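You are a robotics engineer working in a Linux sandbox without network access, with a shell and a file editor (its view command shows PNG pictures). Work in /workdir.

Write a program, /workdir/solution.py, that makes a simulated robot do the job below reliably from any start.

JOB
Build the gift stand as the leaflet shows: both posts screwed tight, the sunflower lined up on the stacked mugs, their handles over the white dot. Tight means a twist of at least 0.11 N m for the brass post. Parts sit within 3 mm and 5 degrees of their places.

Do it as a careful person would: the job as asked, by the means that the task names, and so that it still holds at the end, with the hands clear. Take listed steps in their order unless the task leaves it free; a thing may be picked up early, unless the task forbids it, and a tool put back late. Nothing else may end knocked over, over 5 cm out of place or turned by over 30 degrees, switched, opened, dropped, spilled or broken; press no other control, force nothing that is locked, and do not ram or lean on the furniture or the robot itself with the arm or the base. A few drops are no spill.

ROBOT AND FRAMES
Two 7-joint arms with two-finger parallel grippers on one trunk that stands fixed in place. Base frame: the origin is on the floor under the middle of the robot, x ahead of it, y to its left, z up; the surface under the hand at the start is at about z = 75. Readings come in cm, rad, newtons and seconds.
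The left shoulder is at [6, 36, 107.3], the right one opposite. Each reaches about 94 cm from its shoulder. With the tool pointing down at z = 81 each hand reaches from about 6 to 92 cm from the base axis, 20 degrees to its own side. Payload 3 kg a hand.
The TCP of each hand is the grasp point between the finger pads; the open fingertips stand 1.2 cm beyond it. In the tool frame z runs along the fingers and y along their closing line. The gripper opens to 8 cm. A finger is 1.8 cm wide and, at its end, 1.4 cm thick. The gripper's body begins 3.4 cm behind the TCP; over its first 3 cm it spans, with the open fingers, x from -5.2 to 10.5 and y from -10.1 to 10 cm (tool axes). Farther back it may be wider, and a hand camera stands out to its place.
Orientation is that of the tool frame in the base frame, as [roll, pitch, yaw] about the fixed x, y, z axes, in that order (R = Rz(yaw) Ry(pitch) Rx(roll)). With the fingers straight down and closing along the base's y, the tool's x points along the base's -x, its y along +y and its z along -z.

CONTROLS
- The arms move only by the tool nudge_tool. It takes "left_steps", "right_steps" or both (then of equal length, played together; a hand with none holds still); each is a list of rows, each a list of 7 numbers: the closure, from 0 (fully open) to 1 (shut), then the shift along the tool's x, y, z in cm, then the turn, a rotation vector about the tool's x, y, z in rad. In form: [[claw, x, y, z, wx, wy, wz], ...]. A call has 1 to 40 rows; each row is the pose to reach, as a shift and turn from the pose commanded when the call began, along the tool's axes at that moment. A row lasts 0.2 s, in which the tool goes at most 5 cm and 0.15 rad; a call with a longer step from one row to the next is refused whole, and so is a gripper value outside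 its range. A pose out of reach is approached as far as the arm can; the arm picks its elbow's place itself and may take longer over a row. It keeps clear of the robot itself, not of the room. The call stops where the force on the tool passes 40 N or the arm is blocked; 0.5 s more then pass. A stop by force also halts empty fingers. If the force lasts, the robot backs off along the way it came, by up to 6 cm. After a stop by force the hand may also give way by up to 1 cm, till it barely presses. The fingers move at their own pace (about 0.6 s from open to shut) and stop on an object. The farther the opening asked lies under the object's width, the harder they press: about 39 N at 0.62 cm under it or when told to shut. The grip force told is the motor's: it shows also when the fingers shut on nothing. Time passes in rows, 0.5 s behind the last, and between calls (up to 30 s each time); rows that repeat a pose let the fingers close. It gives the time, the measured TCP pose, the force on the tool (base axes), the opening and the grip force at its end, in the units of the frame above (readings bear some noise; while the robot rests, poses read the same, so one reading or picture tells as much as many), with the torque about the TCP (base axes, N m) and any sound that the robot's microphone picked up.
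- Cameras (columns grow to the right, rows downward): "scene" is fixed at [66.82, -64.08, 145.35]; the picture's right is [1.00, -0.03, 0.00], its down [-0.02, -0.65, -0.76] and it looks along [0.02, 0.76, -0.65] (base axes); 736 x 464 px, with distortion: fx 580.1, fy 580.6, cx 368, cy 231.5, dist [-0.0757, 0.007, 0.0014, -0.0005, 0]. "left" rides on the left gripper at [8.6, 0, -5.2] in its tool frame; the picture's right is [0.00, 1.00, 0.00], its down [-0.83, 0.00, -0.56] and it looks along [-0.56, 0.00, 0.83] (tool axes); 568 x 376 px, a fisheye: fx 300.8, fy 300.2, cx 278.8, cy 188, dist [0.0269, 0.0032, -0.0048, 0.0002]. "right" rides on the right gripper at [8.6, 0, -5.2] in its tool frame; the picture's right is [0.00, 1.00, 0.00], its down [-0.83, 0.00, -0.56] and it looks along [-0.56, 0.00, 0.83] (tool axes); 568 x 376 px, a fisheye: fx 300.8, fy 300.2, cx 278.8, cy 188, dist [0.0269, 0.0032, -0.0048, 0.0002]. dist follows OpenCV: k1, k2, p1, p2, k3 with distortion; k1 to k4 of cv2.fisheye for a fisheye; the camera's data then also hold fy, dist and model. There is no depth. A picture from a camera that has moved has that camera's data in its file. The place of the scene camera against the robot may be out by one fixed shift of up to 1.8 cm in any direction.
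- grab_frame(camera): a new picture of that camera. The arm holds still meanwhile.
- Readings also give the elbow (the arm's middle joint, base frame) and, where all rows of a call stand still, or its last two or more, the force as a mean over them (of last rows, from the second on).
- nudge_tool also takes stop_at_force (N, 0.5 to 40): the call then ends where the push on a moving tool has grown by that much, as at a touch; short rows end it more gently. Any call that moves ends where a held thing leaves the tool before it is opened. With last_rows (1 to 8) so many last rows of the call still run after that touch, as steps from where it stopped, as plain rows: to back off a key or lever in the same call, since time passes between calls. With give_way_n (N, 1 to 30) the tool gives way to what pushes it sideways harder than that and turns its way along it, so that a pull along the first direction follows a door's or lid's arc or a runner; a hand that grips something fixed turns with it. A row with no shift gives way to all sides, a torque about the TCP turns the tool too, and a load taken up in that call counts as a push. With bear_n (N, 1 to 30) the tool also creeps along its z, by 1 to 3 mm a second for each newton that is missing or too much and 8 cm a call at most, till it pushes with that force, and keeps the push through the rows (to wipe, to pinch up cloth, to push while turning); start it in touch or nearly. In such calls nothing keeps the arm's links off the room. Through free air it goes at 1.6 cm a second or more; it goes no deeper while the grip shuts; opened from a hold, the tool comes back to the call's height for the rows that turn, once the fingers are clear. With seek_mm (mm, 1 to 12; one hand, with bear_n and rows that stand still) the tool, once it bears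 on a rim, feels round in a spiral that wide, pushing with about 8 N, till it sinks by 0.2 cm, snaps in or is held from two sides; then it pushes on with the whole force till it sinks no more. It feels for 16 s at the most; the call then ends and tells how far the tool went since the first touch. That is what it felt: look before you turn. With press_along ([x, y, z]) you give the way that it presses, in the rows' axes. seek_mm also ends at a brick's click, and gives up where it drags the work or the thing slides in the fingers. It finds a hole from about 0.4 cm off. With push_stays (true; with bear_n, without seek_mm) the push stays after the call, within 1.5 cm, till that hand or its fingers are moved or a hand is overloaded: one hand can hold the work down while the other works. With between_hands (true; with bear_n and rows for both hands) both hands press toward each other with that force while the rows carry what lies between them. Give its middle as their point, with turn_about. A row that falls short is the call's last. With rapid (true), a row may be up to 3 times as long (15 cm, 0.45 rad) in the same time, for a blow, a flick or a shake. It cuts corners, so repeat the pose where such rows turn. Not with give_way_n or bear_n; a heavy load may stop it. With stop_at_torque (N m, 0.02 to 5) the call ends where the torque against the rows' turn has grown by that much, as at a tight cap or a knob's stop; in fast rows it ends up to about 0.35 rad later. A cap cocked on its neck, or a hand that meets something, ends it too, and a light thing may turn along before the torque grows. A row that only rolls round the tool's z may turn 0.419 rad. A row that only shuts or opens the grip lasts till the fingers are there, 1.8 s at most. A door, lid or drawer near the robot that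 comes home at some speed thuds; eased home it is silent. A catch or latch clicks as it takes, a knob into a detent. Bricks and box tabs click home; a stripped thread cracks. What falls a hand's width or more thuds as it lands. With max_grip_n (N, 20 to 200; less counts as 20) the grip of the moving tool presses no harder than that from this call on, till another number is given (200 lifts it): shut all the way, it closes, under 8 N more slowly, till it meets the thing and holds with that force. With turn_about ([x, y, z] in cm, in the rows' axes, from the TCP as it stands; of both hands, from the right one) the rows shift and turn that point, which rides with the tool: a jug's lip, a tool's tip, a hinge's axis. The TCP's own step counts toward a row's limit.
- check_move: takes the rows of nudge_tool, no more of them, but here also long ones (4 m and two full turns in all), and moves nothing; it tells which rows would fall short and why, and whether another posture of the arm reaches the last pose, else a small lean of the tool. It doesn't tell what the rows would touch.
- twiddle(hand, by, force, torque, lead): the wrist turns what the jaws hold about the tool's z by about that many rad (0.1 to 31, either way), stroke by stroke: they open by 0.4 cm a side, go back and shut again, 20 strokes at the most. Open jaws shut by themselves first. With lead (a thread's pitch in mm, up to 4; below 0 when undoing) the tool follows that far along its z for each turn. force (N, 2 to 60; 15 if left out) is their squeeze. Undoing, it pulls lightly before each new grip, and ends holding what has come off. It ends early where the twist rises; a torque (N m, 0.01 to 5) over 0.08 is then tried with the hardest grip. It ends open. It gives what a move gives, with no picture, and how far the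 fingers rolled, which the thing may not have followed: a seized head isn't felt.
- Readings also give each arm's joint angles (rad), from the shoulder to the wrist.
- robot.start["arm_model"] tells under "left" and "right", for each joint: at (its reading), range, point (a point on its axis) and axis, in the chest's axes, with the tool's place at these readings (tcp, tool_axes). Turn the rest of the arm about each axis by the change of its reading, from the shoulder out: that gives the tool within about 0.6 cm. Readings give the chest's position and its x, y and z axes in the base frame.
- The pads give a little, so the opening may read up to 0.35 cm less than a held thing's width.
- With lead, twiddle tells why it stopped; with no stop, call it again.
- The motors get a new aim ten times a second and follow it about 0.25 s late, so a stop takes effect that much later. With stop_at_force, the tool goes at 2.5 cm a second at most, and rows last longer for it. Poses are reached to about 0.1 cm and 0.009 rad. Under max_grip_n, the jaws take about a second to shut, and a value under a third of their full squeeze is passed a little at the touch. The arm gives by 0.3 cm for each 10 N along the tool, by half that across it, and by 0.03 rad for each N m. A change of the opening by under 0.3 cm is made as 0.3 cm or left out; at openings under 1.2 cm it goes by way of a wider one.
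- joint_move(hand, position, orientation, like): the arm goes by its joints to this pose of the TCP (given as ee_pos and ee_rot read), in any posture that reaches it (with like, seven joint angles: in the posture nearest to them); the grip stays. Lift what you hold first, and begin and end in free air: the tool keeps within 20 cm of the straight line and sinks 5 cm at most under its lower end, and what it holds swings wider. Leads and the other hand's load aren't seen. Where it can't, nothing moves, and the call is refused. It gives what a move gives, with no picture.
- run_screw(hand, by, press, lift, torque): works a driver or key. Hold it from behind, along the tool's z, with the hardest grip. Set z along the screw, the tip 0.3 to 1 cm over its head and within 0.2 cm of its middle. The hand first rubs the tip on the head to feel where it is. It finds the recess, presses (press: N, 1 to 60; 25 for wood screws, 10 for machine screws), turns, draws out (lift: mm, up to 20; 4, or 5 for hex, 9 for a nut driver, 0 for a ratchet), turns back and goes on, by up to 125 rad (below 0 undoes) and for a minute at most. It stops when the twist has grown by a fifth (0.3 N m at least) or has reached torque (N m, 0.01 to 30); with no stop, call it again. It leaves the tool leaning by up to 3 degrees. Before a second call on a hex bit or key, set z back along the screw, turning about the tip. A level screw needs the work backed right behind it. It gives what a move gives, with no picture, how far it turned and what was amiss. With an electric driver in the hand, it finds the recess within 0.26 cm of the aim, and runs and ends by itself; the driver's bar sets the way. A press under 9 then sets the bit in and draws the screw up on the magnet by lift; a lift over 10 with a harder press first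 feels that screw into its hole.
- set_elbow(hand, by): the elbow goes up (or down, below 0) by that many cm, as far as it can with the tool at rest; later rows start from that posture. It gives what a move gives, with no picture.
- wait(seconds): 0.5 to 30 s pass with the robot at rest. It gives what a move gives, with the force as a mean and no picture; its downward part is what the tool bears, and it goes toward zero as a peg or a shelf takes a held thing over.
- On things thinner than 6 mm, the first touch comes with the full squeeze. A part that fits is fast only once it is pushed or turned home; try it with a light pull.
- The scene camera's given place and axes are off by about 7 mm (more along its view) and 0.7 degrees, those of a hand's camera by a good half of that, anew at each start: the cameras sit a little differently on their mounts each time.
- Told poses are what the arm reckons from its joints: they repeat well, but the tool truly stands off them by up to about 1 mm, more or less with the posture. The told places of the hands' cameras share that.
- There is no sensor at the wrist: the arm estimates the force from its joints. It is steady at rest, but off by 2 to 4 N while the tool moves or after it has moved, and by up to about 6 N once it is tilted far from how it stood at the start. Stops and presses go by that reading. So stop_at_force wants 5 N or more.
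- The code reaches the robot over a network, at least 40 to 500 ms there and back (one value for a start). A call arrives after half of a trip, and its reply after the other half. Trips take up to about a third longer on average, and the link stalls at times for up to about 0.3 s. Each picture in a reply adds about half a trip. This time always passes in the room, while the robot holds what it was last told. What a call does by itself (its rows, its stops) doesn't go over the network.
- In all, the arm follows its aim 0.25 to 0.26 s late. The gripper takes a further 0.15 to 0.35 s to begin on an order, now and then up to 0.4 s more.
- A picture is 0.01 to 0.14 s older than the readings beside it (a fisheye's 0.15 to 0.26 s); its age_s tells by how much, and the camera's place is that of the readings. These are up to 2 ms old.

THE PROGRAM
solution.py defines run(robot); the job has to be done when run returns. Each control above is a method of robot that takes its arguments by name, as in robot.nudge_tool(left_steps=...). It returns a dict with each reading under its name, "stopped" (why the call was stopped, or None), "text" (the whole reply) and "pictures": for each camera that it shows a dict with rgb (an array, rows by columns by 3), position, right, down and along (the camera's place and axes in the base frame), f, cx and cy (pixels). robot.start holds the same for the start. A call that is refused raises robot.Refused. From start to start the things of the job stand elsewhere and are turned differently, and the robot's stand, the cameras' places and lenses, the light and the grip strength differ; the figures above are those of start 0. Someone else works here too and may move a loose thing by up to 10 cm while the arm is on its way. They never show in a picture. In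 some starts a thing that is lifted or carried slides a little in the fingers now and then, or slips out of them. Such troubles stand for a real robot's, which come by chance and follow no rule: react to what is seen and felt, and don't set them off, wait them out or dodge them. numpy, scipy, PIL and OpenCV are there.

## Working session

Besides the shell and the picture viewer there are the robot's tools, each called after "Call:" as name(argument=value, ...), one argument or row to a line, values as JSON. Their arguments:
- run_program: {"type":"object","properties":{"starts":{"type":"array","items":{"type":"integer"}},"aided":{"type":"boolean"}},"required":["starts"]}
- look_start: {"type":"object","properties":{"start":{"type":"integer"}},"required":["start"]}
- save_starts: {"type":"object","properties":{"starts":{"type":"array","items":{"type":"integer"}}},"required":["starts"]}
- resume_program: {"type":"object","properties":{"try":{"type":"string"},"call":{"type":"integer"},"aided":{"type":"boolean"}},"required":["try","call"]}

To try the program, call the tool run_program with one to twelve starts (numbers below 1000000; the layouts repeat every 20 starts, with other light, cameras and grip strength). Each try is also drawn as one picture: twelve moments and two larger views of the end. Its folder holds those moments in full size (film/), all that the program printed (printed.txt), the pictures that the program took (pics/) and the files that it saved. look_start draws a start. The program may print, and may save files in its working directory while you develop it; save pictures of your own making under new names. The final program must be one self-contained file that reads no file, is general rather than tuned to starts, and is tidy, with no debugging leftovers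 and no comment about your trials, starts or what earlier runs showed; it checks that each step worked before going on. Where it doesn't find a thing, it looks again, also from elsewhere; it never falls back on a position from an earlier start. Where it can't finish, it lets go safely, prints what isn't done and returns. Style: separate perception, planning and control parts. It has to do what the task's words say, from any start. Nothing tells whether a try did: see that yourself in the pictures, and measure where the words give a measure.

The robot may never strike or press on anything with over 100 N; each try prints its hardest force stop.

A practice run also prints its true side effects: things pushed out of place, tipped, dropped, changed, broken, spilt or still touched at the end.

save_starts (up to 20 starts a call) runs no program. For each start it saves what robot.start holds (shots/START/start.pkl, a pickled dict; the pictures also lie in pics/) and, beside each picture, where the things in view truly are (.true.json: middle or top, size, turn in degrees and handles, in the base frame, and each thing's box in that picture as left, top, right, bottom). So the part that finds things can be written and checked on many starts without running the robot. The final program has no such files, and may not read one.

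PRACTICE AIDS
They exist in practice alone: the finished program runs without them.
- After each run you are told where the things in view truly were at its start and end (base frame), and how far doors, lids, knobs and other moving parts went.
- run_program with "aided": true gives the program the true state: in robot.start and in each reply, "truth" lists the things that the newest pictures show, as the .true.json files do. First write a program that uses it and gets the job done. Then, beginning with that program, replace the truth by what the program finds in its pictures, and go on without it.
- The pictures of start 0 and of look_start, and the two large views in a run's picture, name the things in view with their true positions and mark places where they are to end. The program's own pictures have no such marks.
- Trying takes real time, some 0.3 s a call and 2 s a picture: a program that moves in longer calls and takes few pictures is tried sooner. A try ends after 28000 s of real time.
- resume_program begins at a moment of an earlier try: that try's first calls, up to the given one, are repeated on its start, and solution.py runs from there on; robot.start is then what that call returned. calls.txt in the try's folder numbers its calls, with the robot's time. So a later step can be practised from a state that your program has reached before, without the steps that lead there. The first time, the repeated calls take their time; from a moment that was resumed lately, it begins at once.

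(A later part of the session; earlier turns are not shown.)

```bash
cd /workdir && cat src/e_scene.py
```

```text
# ======================================================================================
# Perception: finding the kit
# ======================================================================================

TABLE_GUESS = np.array([76.0, 0.0, 75.0])
TABLE_REACH = (24, 42)
MOUNT_FREEDOM = freedom((0.4, 0.4, 0.8), 0.01)
SCENE_FREEDOM = freedom(1.0, 0.012)
POSE_FREEDOM = freedom(0.06, 0.001)


def sweep(views, shape, frame, reach, span, step):
    """Guesses for a thing that rests within a reach and a turn of a pose."""
    frames = spins(frame, span, min(0.25, (step + step ** 2) / shape.radius))
    return guesses(views, shape, frames, lattice(reach, step), step)


def settle(views, thing, tilt=0.0):
    fit([(view, thing) for view in views], {thing: on_level(thing.frame, tilt=tilt)})
    return support(views, thing)


def candidates(views, thing, reach, span=np.pi, count=6):
    """Where the pictures may show a thing around its resting pose, as (support, thing), the best first."""
    others = surface_of(other for other in views[0].things.values() if other.name != thing.name)

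    def free(frame, reach, span, step):
        return (guess for guess in sweep(views, thing.shape, frame, reach, span, step)
                if separation(thing.at(guess[1]), others, 0) > -0.75)

    pool = list(itertools.islice(free(thing.frame, reach, span, 0.8), 10 * count))
    for nearby, keep in ((1.3, 3 * count), (3.5, count)):
        finer = [next(free(frame, nearby, min(span, 1.5 / thing.shape.radius), 0.25), (-1, frame))
                 for _, frame in pool]
        pool = []
        for guess in best_first(finer):
            if len(pool) < keep and all(gap(guess[1], frame)[0] > 1 for _, frame in pool):
                pool.append(guess)
    found = [thing.at(frame) for _, frame in pool]
    return best_first([(settle(views, other), other) for other in found])


def hue_of(views, mug):
    """The hue of a mug's inner wall, in degrees."""
    wall = apply(mug.frame, circle((0, 0, 4.0), 4.6, 24)["centre"])
    colours = []
    for view in views:
        seen = view.sees(wall, mug.name) & (np.sum((apply(mug.frame, 4 * Z) - wall) * (view.eye - wall), 1) > 0)
        colours += list(view.sample(view.project(wall)[None])[0][seen])
    return cv2.cvtColor(np.float32([[np.median(colours or [ANY], axis=0)]]), cv2.COLOR_RGB2HSV)[0, 0, 0]


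def find_handle(views, mug):
    """Turns a mug about its axis if its handle shows better elsewhere; a handle that should show and doesn't counts against."""
    def evidence(frame):
        return np.sum(hits(views, Thing(mug.name, HANDLE, frame), 3) - 0.55)

    frames = spins(mug.frame, np.pi, 0.05, mug.frame[:3, 2])
    mug.frame = max(frames, key=lambda frame: evidence(frame) + 2 * (gap(frame, mug.frame)[1] < 0.01))


def calibrate(views, base):
    """Fits the hand cameras' mounts and the base together to the base's and the finger pads' edges."""
    mounts = {view.mount: MOUNT_FREEDOM for view in views}
    pads = [(View(view.picture, view.tool, view.mount, [], {}), Thing("pads", PADS, view.tool)) for view in views]
    base.frame = next(sweep(views, BASE, base.frame, 4, 0.1, 0.6))[1]
    pairs = [(view, base) for view in views]
    fit(pairs, {**mounts, base: on_level(base.frame)}, (14, 14, 12, 10, 8, 6, 5, 4, 3))
    loose = {**mounts, base: freedom(1, (0.001, 0.001, 0.05)), **{view.offset: POSE_FREEDOM for view in views}}
    fit(pairs, loose, (3, 2, 2))
    for view in views:
        view.offset.frame = pose()
    fit(pairs + pads, loose, (8, 6, 5, 4, 3, 2, 2, 2))


def track_stand(views, base):
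    """Refits the base with what is on it as the first view sees it, and brings the other views in line."""
    stand = [base, *(thing for thing in views[0].things.values() if thing.carrier is base)]
    loose = {base: freedom((0.3, 0.3, 0.05), (0.0005, 0.0005, 0.02)),
             **{view.offset: freedom(0.15, 0.001) for view in views[1:]}}
    pairs = [(view, thing) for view in views for thing in stand]
    fit(pairs, loose, (8, 6, 4, 3, 2, 2))
    if support(views, base) < 0.4:
        base.frame = next(sweep(views, BASE, base.frame, 2.5, 0.2, 0.3))[1]
        fit(pairs, loose, (8, 6, 4, 3, 2, 2))
    base.frame = upright(base.position, yaw_of(base.frame))
    return support(views[:1], base)


def find_racks(views, things, middle):
    for name, (shape, part, part_shape, places) in RACKS.items():
        if name not in things:
            filled = Shape(shape.solids, shape.outline,
                           *(moved(part_shape.outline[::3], pose(place)) for place in places))
            score, rack = candidates(views, Thing(name, filled, middle), TABLE_REACH, np.pi / 2)[0]
            if score > 0.4:
                things[name] = Thing(name, shape, rack.frame)
                parts = [Thing(f"{part} {n}", part_shape, rack.frame @ pose(place))
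                         for n, place in enumerate(places, 1)]
                things.update({part.name: part for part in parts})
                for part in parts:
                    settle(views, part, 0.03)


def mugs_near(views, mug, reach):
    """The mugs that show around a resting pose, as (support, mug) named by their hues, the best first."""
    found = []
    for score, other in candidates(views, mug, reach, 0):
        if score > 0.3:
            find_handle(views, other)
        score, hue = settle(views, other), hue_of(views, other)
        other.name = min(MUG_HUES, key=lambda name: abs(wrap(hue - MUG_HUES[name], 360)))
        found.append((score, other))
    return best_first(found)


def bars_near(views, frame, table, reach):
    """Where the bar may lie around a pose, on the table or on its rest, as (support, bar), the best first."""
    frames = [shifted(frame, (table + height - frame[2, 3]) * Z) for height in (0, 1.2)]
    return best_first([found for at in frames for found in candidates(views, Thing("bar", BAR, at), reach, np.pi / 2)])


def find_kit(views, things):
    """Adds what the views show of the kit and is not yet among the things; the base must be there."""
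    base = things["base"]
    table = base.position[2] - BASE_HEIGHT
    middle = upright([*TABLE_GUESS[:2], table])
    find_racks(views, things, middle)
    if not all(name in things for name in MUG_HUES):
        for score, mug in mugs_near(views, Thing("mug", MUG, middle), TABLE_REACH):
            if score > 0.5:
                things.setdefault(mug.name, mug)
    if "bar" not in things:
        score, bar = bars_near(views, middle, table, TABLE_REACH)[0]
        if score > 0.7:
            things["bar"] = bar
    if "rest" not in things:
        score, rest = candidates(views, Thing("rest", BAR_REST, middle), TABLE_REACH)[0]
        if score > 0.8:
            things["rest"] = rest
        elif "bar" in things and things["bar"].position[2] > table + 0.6:
            things["rest"] = Thing("rest", Shape([block(6, 16, -1.2, 0)]), things["bar"].frame)
    if "leaflet" not in things:
        behind = pose(base.position + [18, 0, -BASE_HEIGHT], rot(Y * LEAFLET_LEAN))
        score, leaflet = candidates(views, Thing("leaflet", LEAFLET, behind), (10, 20), 0.35)[0]
        if score > 0.5:
            things["leaflet"] = leaflet


def track_resting(views, part, reach=1.5):
    """Refits a part that stands near where it is thought to be; gives its support."""
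    span = 0.2 * (part.shape is BAR)
    rivals = [part, *(part.at(frame) for _, frame in
                      itertools.islice(sweep(views, part.shape, part.frame, reach, span, 0.15), 3))]
    tilt = 0.0 if part.shape in (MUG, BAR) else 0.03
    score, best = best_first([(settle(views, rival, tilt) + 0.03 * (rival is part), rival) for rival in rivals])[0]
    part.frame = best.frame
    if part.shape is MUG:
        find_handle(views, part)
        score = settle(views, part)
    return score


def track_held(views, part):
    """Refits a part in the fingers of the hand that took the first view, where it may have slid; gives its support."""
    tool = views[0].tool

    def refit(frame, shift, turn):
        rival = part.at(frame)
        loose = freedom((shift, 0.08, shift), (0.015, turn, 0.015), inverse(frame) @ tool)
        fit([(view, rival) for view in views], {rival: loose}, (6, 4, 3, 2, 2, 2))
        return support(views, rival), rival

    frames = spins(part.frame, 0.5, 0.25 / part.shape.radius, tool[:3, 1], tool[:3, 3])
    slid = guesses(views, part.shape, frames, lattice(1.6, 0.15, tool[:3, 0], tool[:3, 2]), 0.15)
    still = refit(part.frame, 0.08, 0.01)
    other = best_first([refit(frame, 0.3, 0.05) for _, frame in itertools.islice(slid, 4)])[0]
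    score, best = other if other[0] > still[0] + 0.1 else still
    part.frame = best.frame
    return score
```

```bash
cd /workdir && cat src/f_arm.py src/g_plan.py
```

```text
# ======================================================================================
# Planning: what the arms reach, and ways that keep clear of things
# ======================================================================================

UPPER_ARM, FOREARM, FOREARM_SKEW = 32.66, 39.28, 12.1 * DEG
FLANGE_BACK, WRIST_OFFSET, LINK_RADIUS = 20.7, 8.8, 6.0
ROLL_MIDDLE, ROLL_RANGE = 45 * DEG, 164 * DEG
TRAVEL_MARGINS, MARGIN_SLOPES = np.array([1.5, 6.0]), np.array([0.1, 0.4])


@dataclass
class Posture:
    """An arm's posture with the elbow up. Its ease is 1 well within the arm's limits and 0 at one."""
    flange: np.ndarray
    wrist: np.ndarray
    elbow: np.ndarray
    roll: np.ndarray
    ease: np.ndarray


@dataclass(frozen=True)
class Arm:
    """Rolls count about the tool's z, toward the side on which the last joint has more travel."""
    side: str
    sign: int

    @property
    def shoulder(self):
        return np.array([6, 36 * self.sign, 107.3])

    def posture(self, tools):
        fingers = tools[..., :3, 2]
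        flange = tools[..., :3, 3] - FLANGE_BACK * fingers
        forearm = unit(flange - self.shoulder) - 0.2 * Z
        for _ in range(4):
            outward = unit(forearm - dot(forearm, fingers)[..., None] * fingers)
            wrist = flange - WRIST_OFFSET * outward
            stretch, ahead = np.linalg.norm(wrist - self.shoulder, axis=-1), unit(wrist - self.shoulder)
            up = unit(Z - ahead[..., 2:] * ahead)
            cosine = (stretch ** 2 + FOREARM ** 2 - UPPER_ARM ** 2) / (2 * stretch * FOREARM)
            rise = np.arccos(np.minimum(cosine, 1))[..., None]
            forearm = ahead * np.cos(rise + FOREARM_SKEW) - up * np.sin(rise + FOREARM_SKEW)
        elbow = wrist - FOREARM * (ahead * np.cos(rise) - up * np.sin(rise))
        roll = np.arctan2(dot(outward, tools[..., :3, 1]), -dot(outward, tools[..., :3, 0]))
        roll = wrap(self.sign * roll - ROLL_MIDDLE)
        bend = np.arccos(np.clip(dot(forearm, fingers), -1, 1))
        ease = np.minimum.reduce([(UPPER_ARM + FOREARM - stretch) / 2.5, (ROLL_RANGE - np.abs(roll)) / 0.4,
                                  (bend - 0.1) / 0.45, np.ones_like(bend)])
        return Posture(flange, wrist, elbow, roll + ROLL_MIDDLE, ease)

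    def parts(self, tool, opening):
        """The hand and the links behind it, as things."""
        posture = self.posture(tool)
        links = [(posture.flange, posture.wrist), (posture.wrist, posture.elbow)]
        return [Thing("arm", hand_shape(round(opening, 1)), tool),
                *(Thing("arm", shape, pose(start, rot(swing(Z, end - start))))
                  for shape, (start, end) in zip(LINKS, links))]

    def unrolled(self, position, lean):
        azimuth = np.arctan2(*(position - self.shoulder)[1::-1])
        return rot([*lean, 0]) @ rot(Z * azimuth) @ TOOL_DOWN

    def coordinates(self, tool):
        """Position, lean and roll: straight lines in these keep the last joint within its travel."""
        lean = swing(-Z, tool[:3, 2])[:2]
        roll = self.sign * yaw_of(self.unrolled(tool[:3, 3], lean).T @ tool[:3, :3])
        joint = self.posture(tool).roll
        return np.r_[tool[:3, 3], lean, joint + wrap(roll - joint)]

    def leg(self, start, end, step, turn):
        """Poses from one (left out) to another, no further apart than a step and a turn."""
        first, last = self.coordinates(start), self.coordinates(end)
        count = max(1, int(np.ceil(gap(start, end)[0] / step)))
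        while True:
            poses = [pose(at[:3], self.unrolled(at[:3], at[3:5]) @ rot(Z * self.sign * at[5]))
                     for at in np.linspace(first, last, count + 1)]
            widest = max(gap(a, b)[1] for a, b in zip(poses, poses[1:]))
            if widest <= turn:
                return poses[1:]
            count = int(count * widest / turn) + 1


ARMS = [Arm("left", 1), Arm("right", -1)]
LINKS = [Shape([rod(2 * LINK_RADIUS - 1, -4, WRIST_OFFSET + 4)]), Shape([rod(2 * LINK_RADIUS, -4, FOREARM)])]


class Room:
    """The table's height and the things on it that the arms must keep clear of."""

    def __init__(self, table, things):
        self.table, self.points = table, surface_of(things)

    def margins(self, arm, tool, opening, load=None):
        """How far an arm and the part that it carries are from the things, and how high over the table."""
        parts = arm.parts(tool, opening) + ([load.at(tool @ load.local)] if load else [])
        height = min(apply(part.frame, part.shape.corners)[:, 2].min() for part in parts) - self.table
        return np.array([min(separation(part, self.points) for part in parts), height])

    def clearance(self, arm, tool, opening):
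        return min(self.margins(arm, tool, opening) * (1, 4))


def detours(arm, tool):
    back = unit((arm.shoulder - tool[:3, 3]) * (1, 1, 0))
    return [shifted(tool, back * far + Z * high) for far in (0, 7, 15) for high in (0, 4, 9, 15, 22)]


def routes(room, arm, start, end, opening, load=None):
    """Yields lists of waypoints from one tool pose to another, the shortest clear one first."""
    ends = [(tool, room.margins(arm, tool, opening, load)) for tool in (start, end)]
    nodes = detours(arm, start) + detours(arm, end)
    last = len(nodes) // 2

    def passable(tool, share):
        need = np.min([TRAVEL_MARGINS, *(have - 0.25 + MARGIN_SLOPES * gap(tool, at)[0] for at, have in ends)], 0)
        return (arm.posture(tool).ease > -0.25
                and np.all(room.margins(arm, tool, opening, load) > np.minimum(need, share * need)))

    @lru_cache(None)
    def clear(first, second, share):
        return first == second or all(passable(tool, share)
                                      for tool in arm.leg(nodes[first], nodes[second], 1.5, 0.12)[::-1])

    def length(chain):
        return sum(gap(nodes[a], nodes[b])[0] + (a != b) for a, b in zip(chain, chain[1:]))

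    chains = sorted(((0, out, back, last) for out in range(last) for back in range(last, len(nodes))), key=length)
    for share in (1.0, 0.4):
        for _, out, back, _ in chains:
            if clear(0, out, share) and clear(back, last, share) and clear(out, back, share):
                yield [nodes[index] for index in dict.fromkeys((out, back, last)) if index]


# ======================================================================================
# Planning: grasps, and transfers of a part from one place to another
# ======================================================================================

PAD_MIDDLE = 0.25
STAND_OFF = 5.0
POST_HOLD = (0, 0, 18.3)
LEAST_CLEARANCE, AMPLE_CLEARANCE, CLEARANCE_WORTH = 0.1, 0.7, 1.5


@dataclass(eq=False)
class Grasp:
    """The tool's pose in a part's frame, the part's width there, and the openings before and after."""
    tool: np.ndarray
    width: float
    opening: float
    release: float
    merit: float


def grasp(point, azimuth, pitch, camera_up, widths, merit):
    axes = tool_axes(azimuth * DEG, pitch * DEG, camera_up)
    return Grasp(pose(point - PAD_MIDDLE * axes[:, 2], axes), *widths, merit)


def post_grasp(pitch, camera_up):
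    return grasp(POST_HOLD, 0, pitch, camera_up, (2.1, 4.5, 3.4), -0.01 * abs(pitch - 25) - 0.2 * camera_up)


def mug_grasps():
    """Grasps across the body and, for a mug at the end of the reach, short ones and ones over the handle."""
    for side in (0, 180):
        for azimuth in range(side - 60, side + 61, 10):
            for pitch in (0, 15, 30, 42, 52):
                yield grasp((0, 0, 3.9), azimuth, pitch, True, (5.5, 8.0, 7.0), -0.01 * abs(pitch - 35))
            for pitch in (10, 20, 30):
                yield grasp((0, 0, 3.9), azimuth, pitch, False, (5.5, 8.0, 7.0), -0.3 - 0.01 * abs(pitch - 15))
            for pitch in (45, 52, 60):
                yield grasp(4.1 * Z - 0.55 * heading(azimuth * DEG), azimuth, pitch, True, (5.5, 8.0, 7.0), -0.6)
        for azimuth, pitch in itertools.product((80, 90, 100), (45, 52, 60)):
            yield grasp((0.9, 0, 3.3), side + azimuth, pitch, True, (7.25, 8.0, 8.0), -0.7)


def bar_grasp(y, pitch, camera_up, tip_height, opening):
    height = tip_height + (1.2 - PAD_MIDDLE) * np.cos(pitch * DEG) + 0.9 * np.sin(pitch * DEG)
    merit = 0.2 * (opening - 4) - 0.02 * abs(y) - (0.004 if camera_up else 0.01) * pitch
    return grasp((0, y, height), -90, pitch, camera_up, (2.4, opening, opening), merit)


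def turns_about_z(count):
    return np.array([upright((0, 0, 0), 2 * np.pi * index / count) for index in range(count)])


@dataclass
class Handling:
    """How a kind of part is held, which of its poses look alike, and how far it is lifted off its rest.

    On the way down it meets the rim of its seat, and then comes to rest, at the given heights over its place.
    """
    grasps: list
    symmetries: np.ndarray
    lift: float
    rim: float
    rest: float = 0.0


HANDLING = {
    POST: Handling([post_grasp(pitch, True) for pitch in (25, 35, 45)], turns_about_z(24), 5.0, 1.2, 0.4),
    MUG: Handling(list(mug_grasps()), turns_about_z(1), 2.0, RECESS_DEPTH),
    COASTER: Handling([grasp((x, 0, 6.35), 0, pitch, True, (0.5, 1.4, 1.0), -0.01 * abs(pitch - 40))
                       for x in (-2.0, -2.8) for pitch in (25, 35, 45, 55)]
                      + [grasp((0, 0, 5.9), azimuth, pitch, False, (7.0, 8.0, 7.8), -0.01 * abs(pitch - 10))
                         for azimuth in (-90, 90) for pitch in (0, 10, 20, 30, 40)], turns_about_z(1), 2.5, SLOT_DEPTH),
    BAR: Handling([bar_grasp(y, pitch, up, *fingers) for y in np.arange(-11, 11.1, 0.5)
                   for up, pitches in ((True, (0, 15, 30, 40)), (False, (0, 10, 20))) for pitch in pitches
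                   for fingers in ((0.2, 4.0), (0.3, 2.9))], turns_about_z(2), 2.5, 1.5),
    SPOON: Handling([grasp((-0.25, 0, 9.3), 0, pitch, up, (0.4, 1.8, 0.9), -0.01 * abs(pitch - 25) - 0.2 * up)
                     for up, pitches in ((True, (22, 32)), (False, (15, 25, 35))) for pitch in pitches],
                    turns_about_z(1), 5.0, 7.3)}
SCREWING = Handling([post_grasp(pitch, up) for pitch in (15, 25, 35, 45) for up in (False, True)],
                    turns_about_z(24), 0.1, 0.0)


@dataclass
class Access:
    """A way for an arm to get at a part in a pose: the grasp, and the shift from it to the stand-off."""
    arm: Arm
    grasp: Grasp
    frame: np.ndarray
    retreat: np.ndarray
    score: float

    @property
    def tool(self):
        return self.frame @ self.grasp.tool


def ease_at(arm, frames, grasps, lift):
    """For each grasp and frame: the arm's ease at the grasp and with the part lifted."""
    tools = frames[None] @ np.array([one.tool for one in grasps])[:, None]
    return np.minimum(arm.posture(tools).ease, arm.posture(pose(lift * Z) @ tools).ease)


class Site:
    """Where a part is to be taken from or put, with the ways to get at it there by each (arm, grasp).

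    The part may also be put tilted about its own y axis, by any of the given tilts.
    """

    def __init__(self, room, part, taking, lift=None, tilts=(0.0,), handling=None):
        handling = handling or HANDLING[part.shape]
        self.room, self.part, self.taking, self.lift = room, part, taking, lift or handling.lift
        self.frames = np.concatenate([part.frame @ pose(rotation=rot(Y * tilt)) @ handling.symmetries
                                      for tilt in tilts])
        merits = np.repeat(-3 * np.abs(tilts), len(handling.symmetries))
        self.scores, self.found = {}, {}
        for arm in ARMS:
            for one, ease in zip(handling.grasps, ease_at(arm, self.frames, handling.grasps, self.lift)):
                if ease.max() > 0:
                    self.scores[arm, one] = np.where(ease > 0, np.sqrt(np.abs(ease)) + merits + one.merit, -9)

    def hope(self, key):
        """The best score that an access by this arm and grasp can have, as far as is known."""
        if key in self.found:
            return self.found[key].score if self.found[key] else -9
        return self.scores[key].max() + CLEARANCE_WORTH if key in self.scores else -9

    def access(self, key):
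        if key not in self.found:
            best, scores = None, self.scores[key]
            for index in np.argsort(-scores):
                if scores[index] > -9 and (best is None or best.score < scores[index] + CLEARANCE_WORTH - 0.1):
                    new = self.examine(*key, self.frames[index], scores[index])
                    best = new if new and (best is None or new.score > best.score) else best
            self.found[key] = best
        return self.found[key]

    def examine(self, arm, one, frame, score):
        tool, opening = frame @ one.tool, one.opening if self.taking else one.release
        own = self.part.at(frame).surface()

        def clearance(shifts, opening, least, leaving):
            for there in (shifted(tool, shift) for shift in shifts):
                if least > LEAST_CLEARANCE:
                    least = min(least, self.room.clearance(arm, there, opening))
                    if leaving:
                        apart = separation(arm.parts(there, opening)[0], own, AMPLE_CLEARANCE)
                        least = least if apart > (opening - one.width) / 2 - 0.05 else min(least, apart)
            return least

        least = clearance([0 * Z], opening, AMPLE_CLEARANCE, True)
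        least = clearance(np.outer((0.3, 1), self.lift * Z), one.width, least, False)
        best, retreat = LEAST_CLEARANCE, None
        for way in (-tool[:3, 2], Z, unit(-tool[:3, 2] * (1, 1, 0) + 0.2 * Z)):
            if best < least - 0.03 and arm.posture(shifted(tool, STAND_OFF * way)).ease > 0:
                have = clearance(np.outer((0.8, 2.2, STAND_OFF), way), opening, least, True)
                best, retreat = (have, STAND_OFF * way) if have > best + 0.02 else (best, retreat)
        if retreat is not None:
            return Access(arm, one, frame, retreat, score + CLEARANCE_WORTH * best / AMPLE_CLEARANCE)

    def leading(self, count):
        """Some of the best accesses."""
        keys = sorted(self.scores, key=lambda key: -self.hope(key))
        return list(itertools.islice(filter(None, map(self.access, keys)), count))


@dataclass
class Transfer:
    pick: Access
    put: Access
    score: float


def transfers(source, target):
    """Yields the ways to carry a part between two sites with one grasp, the best first."""
    def hope(key):
        ends = source.hope(key), target.hope(key)
        return 0.7 * min(ends) + 0.15 * sum(ends) if min(ends) > -9 else -9

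    hopes = {key: hope(key) for key in target.scores if hope(key) > -9}
    while hopes:
        key = max(hopes, key=hopes.get)
        expected = hopes.pop(key)
        if target.access(key) and source.access(key):
            if hope(key) > expected - 0.05:
                yield Transfer(source.access(key), target.access(key), hope(key))
            else:
                hopes[key] = hope(key)


def depth_in(area, points):
    return min(cv2.pointPolygonTest(area, (float(x), float(y)), True) for x, y, _ in points)


def stopovers(source, target, area):
    """Yields transfers to a free spot within an area of the table, from which the part can go on to the target."""
    part, symmetries = source.part, HANDLING[source.part.shape].symmetries
    places = [place for place in np.r_[area.mean(0), target.room.table] + lattice(0.7 * np.ptp(area, axis=0), 2.5)
              if depth_in(area, [place]) > 3 and np.linalg.norm(target.room.points - place, axis=1).min() > 3.5]
    spots = np.array([pose(place) @ turn for place in places for turn in turns_about_z(24)[:24 // len(symmetries)]])
    frames, hopes = (spots[:, None] @ symmetries).reshape(-1, 4, 4), []
    for site in (source, target):
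        hope = np.full(len(spots), -9.0)
        for end in site.leading(30):
            ease = ease_at(end.arm, frames, [end.grasp], 2).reshape(len(spots), -1).max(1)
            hope = np.maximum(hope, np.where(ease > 0, np.minimum(end.score, 1.5 + ease + end.grasp.merit), -9))
        hopes.append(hope)
    for index in np.argsort(-np.min(hopes, 0) - 0.1 * np.sum(hopes, 0))[:np.sum(np.min(hopes, 0) > -9)]:
        spot = part.at(spots[index])
        if depth_in(area, apply(spot.frame, part.shape.corners)) > -3 and separation(spot, target.room.points, 3) > 2.5:
            onward = next(transfers(Site(target.room, spot, True), target), None)
            there = onward and next(transfers(source, Site(source.room, spot, False, 2.0)), None)
            if there:
                yield Transfer(there.pick, there.put, min(there.score, onward.score))


def stroke_of(site):
    """The accesses along the best clockwise arc, a multiple of 30 degrees long, on which an arm can turn a post."""
    arcs = [(0, [])]
    for (arm, one), scores in site.scores.items():
        rolls = arm.posture(site.frames @ one.tool).roll
        ways = [site.examine(arm, one, frame, score) if score > -9 else None
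                for frame, score in zip(site.frames, scores)]
        for start, count in itertools.product(range(len(ways)), (3, 5, 7)):
            indices = start - np.arange(count)
            arc, haste = [ways[index] for index in indices], np.abs(np.diff(rolls[indices])).max()
            if all(arc) and haste < 0.65:
                arcs.append((min(way.score for way in arc) + 0.3 * count - haste, arc))
    return best_first(arcs)[0][1]


# Where the hands' cameras look over the kit from: the eye's place from the base, azimuth, pitch, camera up.
SURVEYS = {
    "left": [((-20, 8, 29), -15, 0, False), ((-6, 18, 30), -105, 0, False),
             ((-2, 14, 35), -10, 34, True), ((-16, 10, 32), -10, 34, True)],
    "right": [((-24, -24, 29), 30, 0, False), ((-10, -34, 31), 100, 0, False),
              ((-2, -12, 36), 15, 34, True), ((-15, -10, 33), 15, 34, True)]}


def lookout(eye, azimuth, pitch, camera_up):
    axes = tool_axes(azimuth * DEG, pitch * DEG, camera_up)
    return pose(eye - axes @ CAMERA[:3, 3], axes)


def parking(arm, tool):
    """A pose out of the other arm's and the fixed camera's way, with the hand rolled much as it is."""
    roll = np.clip(arm.coordinates(tool)[5], 0, np.pi)
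    position = np.array([46, 41 * arm.sign, 106])
    return pose(position, arm.unrolled(position, (0, 0)) @ rot(Z * arm.sign * roll))
```

```bash
cd /workdir && cat src/h_control.py src/i_job.py
```

```text
# ======================================================================================
# Control: one hand
# ======================================================================================

MOST_ROWS = 40
TRAVEL_STEP, TRAVEL_TURN = 3.0, 0.12
TOUCH_FORCE = 6.0


class Mishap(Exception):
    """A step went wrong in a way that looking again and trying again may put right."""

    def __init__(self, what, lost=None):
        super().__init__(what)
        self.lost = lost


class Hand:
    """Moves an arm by tool poses in the base frame, and keeps its latest readings.

    aim is the commanded pose, frame the measured one, and load the part that it holds.
    """

    def __init__(self, robot, arm):
        self.robot, self.arm, self.mount = robot, arm, Offset()
        self.load, self.opening = None, FULL_OPENING
        self.read(robot.start)
        self.aim = self.frame

    def read(self, reply):
        position, angles, self.force, self.torque, self.width = (
            reply[f"{self.arm.side}_{name}"] for name in ("ee_pos", "ee_rot", "force", "wrist_torque", "grip_width"))
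        self.frame = pose(position, Rotation.from_euler("xyz", angles).as_matrix())
        self.stopped = reply.get("stopped")

    def rows(self, poses, openings):
        """The poses as rows for the robot, with turns that grow on past half a revolution."""
        rows, turn = [], np.zeros(3)
        for step, opening in zip(inverse(self.aim) @ np.array(poses), openings):
            short = rotvec_of(step)
            turn = min(short, short - 2 * np.pi * unit(short), key=lambda other: np.linalg.norm(other - turn))
            rows.append([1 - opening / FULL_OPENING, *step[:3, 3].tolist(), *turn.tolist()])
        return {f"{self.arm.side}_steps": rows}

    def play(self, poses, openings=None, **options):
        """Goes through the poses; tells whether the last one was reached without a stop."""
        openings = openings or [self.opening] * len(poses)
        for first in range(0, len(poses), MOST_ROWS):
            chunk, widths = poses[first:first + MOST_ROWS], openings[first:first + MOST_ROWS]
            self.read(self.robot.nudge_tool(**self.rows(chunk, widths), **options))
            self.aim = self.reached([self.aim, *chunk]) if self.stopped else chunk[-1]
            self.opening = widths[-1]
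            distance, angle = gap(self.aim, self.frame)
            if distance > 0.6 or angle > 0.05:
                self.aim = self.frame
                return False
            if self.stopped:
                return False
        return True

    def reached(self, path):
        """The pose on a path that is nearest to the measured one, which is what a stop leaves commanded."""
        poses = [between(a, b, share) for a, b in zip(path, path[1:]) for share in np.linspace(0, 1, 11)]
        return min(poses, key=lambda tool: np.dot(gap(tool, self.frame), (1, 10)))

    def rest(self):
        """Lets the arm come to rest, and brings the aim toward the pose that is then measured."""
        self.read(self.robot.wait(seconds=0.8))
        self.aim = between(self.aim, self.frame, 0.3)

    def grip(self, opening):
        if opening != self.opening:
            self.play([self.aim], [opening])

    def twist(self, readings):
        """The mean of some readings of the torque about the vertical, the first being the one at hand."""
        total = self.torque[2]
        for _ in range(readings - 1):
            self.read(self.robot.wait(seconds=0.5))
            total += self.torque[2]
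        return total / readings

    def slide(self, goal, step=0.5, force=None):
        """Goes straight to a pose, or until the push has grown by a force; tells whether it got there."""
        distance, angle = gap(self.aim, goal)
        count = int(max(distance / step, angle / (0.1 * min(step, 1)))) + 1
        poses = [between(self.aim, goal, share) for share in np.linspace(0, 1, count + 1)[1:]]
        return self.play(poses, **({"stop_at_force": force} if force else {}))

    def along(self, waypoints):
        legs = zip([self.aim, *waypoints], waypoints)
        return [tool for start, end in legs for tool in (*self.arm.leg(start, end, TRAVEL_STEP, TRAVEL_TURN), end)]

    def reaches(self, poses):
        rows = self.rows(poses[::-(len(poses) // MOST_ROWS + 1)][::-1], itertools.repeat(self.opening))
        return "fall short" not in self.robot.check_move(**rows)["text"]

    def travel(self, goal, room):
        """Goes to a pose by a way that keeps clear of the room."""
        ways = routes(room, self.arm, self.aim, goal, self.width, self.load)
        paths = (self.along(waypoints) for waypoints in itertools.islice(ways, 8))
        path = next(filter(self.reaches, paths), None)
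        if not path:
            raise Mishap(f"the {self.arm.side} arm has no clear way")
        if not self.play(path):
            raise Mishap(f"the {self.arm.side} arm was stopped on its way")


# ======================================================================================
# The job
# ======================================================================================

HOVER = 1.0
TIGHT_TWIST, MOST_TURNS = 0.16, 8
PATIENCE = 5
DITHER = [(0, 0), (0, 1), (0, -1), (1, 0), (-1, 0), (1, 1), (-1, -1), (1, -1), (-1, 1), (0, 2), (0, -2), (2, 0), (-2, 0)]


class Job:
    def __init__(self, robot):
        self.robot, self.mount = robot, Offset()
        self.hands = {arm: Hand(robot, arm) for arm in ARMS}
        self.things, self.placed, self.area = {}, {}, None

    # Looking

    @property
    def table(self):
        return self.things["base"].position[2] - BASE_HEIGHT

    def room(self, *without, more=()):
        return Room(self.table, [*(thing for name, thing in self.things.items() if name not in without), *more])

    def look(self, hand=None):
        """A view from a hand's camera, once the hand rests, or from the fixed camera."""
        if hand:
            hand.rest()
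        camera = hand.arm.side if hand else "scene"
        picture = self.robot.grab_frame(camera=camera)["pictures"][camera]
        arms = [part for other in self.hands.values() for part in other.arm.parts(other.frame, other.width)]
        return View(picture, hand and hand.frame, (hand or self).mount, arms, self.things)

    def park(self, hand, room):
        goal = parking(hand.arm, hand.aim)
        if gap(hand.aim, goal)[0] > 1:
            hand.travel(goal, room)

    def take_turn(self, arm):
        """The arm's hand, once the other one is out of its way."""
        for other in self.hands.values():
            if other.arm != arm:
                self.park(other, self.room())
        return self.hands[arm]

    def survey(self):
        overhead = Room(TABLE_GUESS[2] + 22, [])
        for hand in self.hands.values():
            self.park(hand, overhead)
        fixed = self.look()
        base = candidates([fixed], Thing("base", BASE, upright(TABLE_GUESS + BASE_HEIGHT * Z)), TABLE_REACH)[0][1]
        views = []
        for hand in self.hands.values():
            for eye, *turn in SURVEYS[hand.arm.side]:
                hand.travel(lookout(base.position + eye, *turn), overhead)
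                views.append(self.look(hand))
            self.park(hand, overhead)
        calibrate(views, base)
        self.things["base"] = base
        find_kit(views, self.things)
        fit([(fixed, thing) for thing in self.things.values()], {self.mount: SCENE_FREEDOM},
            (12, 10, 8, 6, 4, 3, 2, 2))
        self.area = cv2.convexHull(np.float32(self.room("leaflet").points[:, :2]))[:, 0]

    # Handling one part

    def approach(self, part, access):
        """Brings the open fingers around a part; gives the hand."""
        hand = self.take_turn(access.arm)
        hand.grip(access.grasp.opening)
        hand.travel(shifted(access.tool, access.retreat), self.room())
        part.frame = access.frame
        view = self.look(hand)
        if track_resting([view], part) < 0.4:
            raise Mishap(f"the {part.name} is not where it was", lost=part)
        distance, angle = gap(part.frame, access.frame)
        if distance > 1.0 or angle > 0.2:
            raise Mishap(f"the {part.name} lies otherwise than planned")
        turn = rot(Z * yaw_of(part.frame @ inverse(access.frame)))
        tool = pose((part.frame @ access.grasp.tool)[:3, 3], turn @ access.tool[:3, :3])
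        hand.slide(shifted(tool, access.retreat), 1.0)
        if not hand.slide(tool, force=8.0):
            hand.slide(shifted(tool, access.retreat))
            raise Mishap(f"the fingers met something on their way to the {part.name}")
        return hand

    def pick(self, part, access):
        hand = self.approach(part, access)
        hand.grip(0.0)
        if abs(hand.width - access.grasp.width + 0.1) > 0.35:
            self.release(hand, access.grasp.opening, access.retreat)
            raise Mishap(f"the fingers did not get hold of the {part.name}")
        miss = inverse(part.frame @ access.grasp.tool) @ hand.frame
        held = access.grasp.tool @ pose(miss[:3, 3] * (1, 0, 1), rot(rotvec_of(miss) * Y))
        hand.load, part.carrier, part.local = part, hand, inverse(held)
        if not hand.slide(shifted(hand.aim, HANDLING[part.shape].lift * Z), force=15.0):
            raise Mishap(f"the {part.name} did not come free")
        return hand

    def release(self, hand, opening, retreat):
        if hand.load:
            hand.load.ride(None)
        hand.load = None
        hand.grip(opening)
        hand.slide(shifted(hand.aim, retreat), force=10.0)

    def lower(self, hand, goal, rim, rest):
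        """Lowers the held part past a rim to where it rests, both given as heights over a tool pose."""
        heights = [rim + 0.4]
        while heights[-1] > rest - 0.5:
            heights.append(heights[-1] - (0.3 if rest + 0.6 < heights[-1] < rim - 0.4 else 0.1))
        for offset in DITHER:
            path = [shifted(goal, [*np.multiply(offset, 0.07), height]) for height in heights]
            hand.slide(path[0], 0.3)
            hand.play(path[1:], stop_at_force=TOUCH_FORCE)
            if hand.frame[2, 3] - goal[2, 3] < rest + 0.22:
                return
        raise Mishap(f"the {hand.load.name} does not go into its seat")

    def put(self, hand, access, rim, rest):
        part, base = hand.load, self.things["base"]
        place = inverse(base.frame) @ access.frame
        hand.travel(shifted(access.frame, (rim + HOVER) * Z) @ inverse(part.local), self.room(part.name))
        views = [self.look(hand), self.look()]
        track_stand(views, base)
        if track_held(views, part) < 0.3:
            raise Mishap(f"the {part.name} does not show in the fingers")
        self.lower(hand, base.frame @ place @ inverse(part.local), rim, rest)
        self.release(hand, access.grasp.release, access.retreat)
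        views = [self.look(hand), self.look()]
        track_stand(views, base)
        fit([(view, part) for view in views], {part: freedom((0.2, 0.2, 0.1), (0.01, 0.01, 0.05))}, (6, 4, 3, 2, 2))

    def screw(self, post):
        """Turns a post, stroke by stroke, until the fingers slip on it with more than the twist that is asked."""
        arc = stroke_of(Site(self.room(post.name), post, True, handling=SCREWING))
        hand = self.approach(post, arc[0])
        start, axis = hand.aim, apply(post.frame, POST_HOLD)
        turn = [turned(start, -Z * 7.5 * DEG * index, axis) for index in range(2 * len(arc) - 1)]
        while len(turn) > 5 and not hand.reaches(turn):
            turn = turn[:-4]
        back, opened, twists = [], arc[0].grasp.release, [0.0]
        while min(twists[-3:]) < TIGHT_TWIST and len(twists) * (len(turn) - 1) < 48 * MOST_TURNS:
            if not hand.play([*back, start, *turn, turn[-1]], [opened] * (len(back) + 1) + [0.0] * (len(turn) + 1)):
                break
            readings = 4 if twists[-1] > TIGHT_TWIST else 1
            held = hand.twist(readings)
            hand.grip(opened)
            twists.append(held - hand.twist(readings))
            back = turn[-2::-1]
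        self.release(hand, arc[0].grasp.opening, min(arc, key=lambda way: gap(way.tool, hand.frame)[1]).retreat)
        track_stand([self.look(hand), self.look()], self.things["base"])
        if min(twists[-3:]) < TIGHT_TWIST:
            raise Mishap(f"the {post.name} did not get tight")

    # The leaflet's steps

    def stage(self, source, target, least):
        """Moves a part to a spot from where it goes to the target better than by a given score, if there is one."""
        way = max(itertools.islice(stopovers(source, target, self.area), 4), default=None, key=lambda way: way.score)
        if way and way.score > least:
            self.put(self.pick(source.part, way.pick), way.put, 0.0, 0.0)
            return True

    def target(self, part, place, more=()):
        frame = self.things["base"].frame @ place
        tilts = np.array((0, -3, -6) if part.shape is BAR else (0,)) * DEG
        return Site(self.room(part.name, more=more), part.at(frame), False, HANDLING[part.shape].rim + HOVER, tilts)

    def advance(self, names, places):
        """Brings one of some parts to the hardest of their places, or to a stopover on the way there."""
        sources = [Site(self.room(name), self.things[name], True) for name in names]
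        options = []
        for place in places:
            target = self.target(sources[0].part, place)
            ways = [(way.score, way, source) for source in sources for way in itertools.islice(transfers(source, target), 1)]
            options.append((*best_first(ways or [(-9, None, sources[0])])[0], target, place))
        score, way, source, target, place = best_first(options)[-1]
        part, handling = source.part, HANDLING[source.part.shape]
        if score < 1.3 and part.shape in (MUG, BAR) and self.stage(source, target, score + 0.3):
            return
        if not way:
            raise Mishap(f"no grasp brings the {part.name} to its place")
        self.put(self.pick(part, way.pick), way.put, handling.rim, handling.rest)
        if part.shape is POST:
            self.screw(part)
            part.frame = self.things["base"].frame @ place
        part.ride(self.things["base"])
        self.placed[part.name] = place

    def search(self, near):
        """Looks for the missing parts from one lookout after another, the nearest to a place first."""
        base = self.things["base"]
        lookouts = [(hand, lookout(base.position + eye + 4 * Z, *turn))
                    for hand in self.hands.values() for eye, *turn in SURVEYS[hand.arm.side]]
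        views = [self.look()]
        for hand, tool in sorted(lookouts, key=lambda entry: np.linalg.norm((entry[1] @ CAMERA)[:3, 3] - near)):
            self.take_turn(hand.arm).travel(tool, self.room())
            views.append(self.look(hand))
            find_kit(views, self.things)
            if all(name in self.things for names, _ in STEPS for name in names):
                return

    def recover(self, mishap):
        if mishap.lost:
            hand = min(self.hands.values(), key=lambda hand: gap(hand.frame, mishap.lost.frame)[0])
            hand.slide(shifted(hand.aim, 6 * Z), force=10.0)
            del self.things[mishap.lost.name]
            self.search(mishap.lost.position)

    def build(self):
        for names, places in STEPS:
            mishaps = 0
            while any(name not in self.placed for name in names):
                taken = [self.placed[name] for name in names if name in self.placed]
                try:
                    self.advance([name for name in names if name not in self.placed],
                                 [place for place in places if not any(np.allclose(place, other) for other in taken)])
                except Mishap as mishap:
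                    mishaps += 1
                    if mishaps > PATIENCE or any(hand.load for hand in self.hands.values()):
                        raise
                    self.recover(mishap)


def run(robot):
    job = Job(robot)
    job.survey()
    job.build()
    for hand in job.hands.values():
        job.park(hand, job.room())
```

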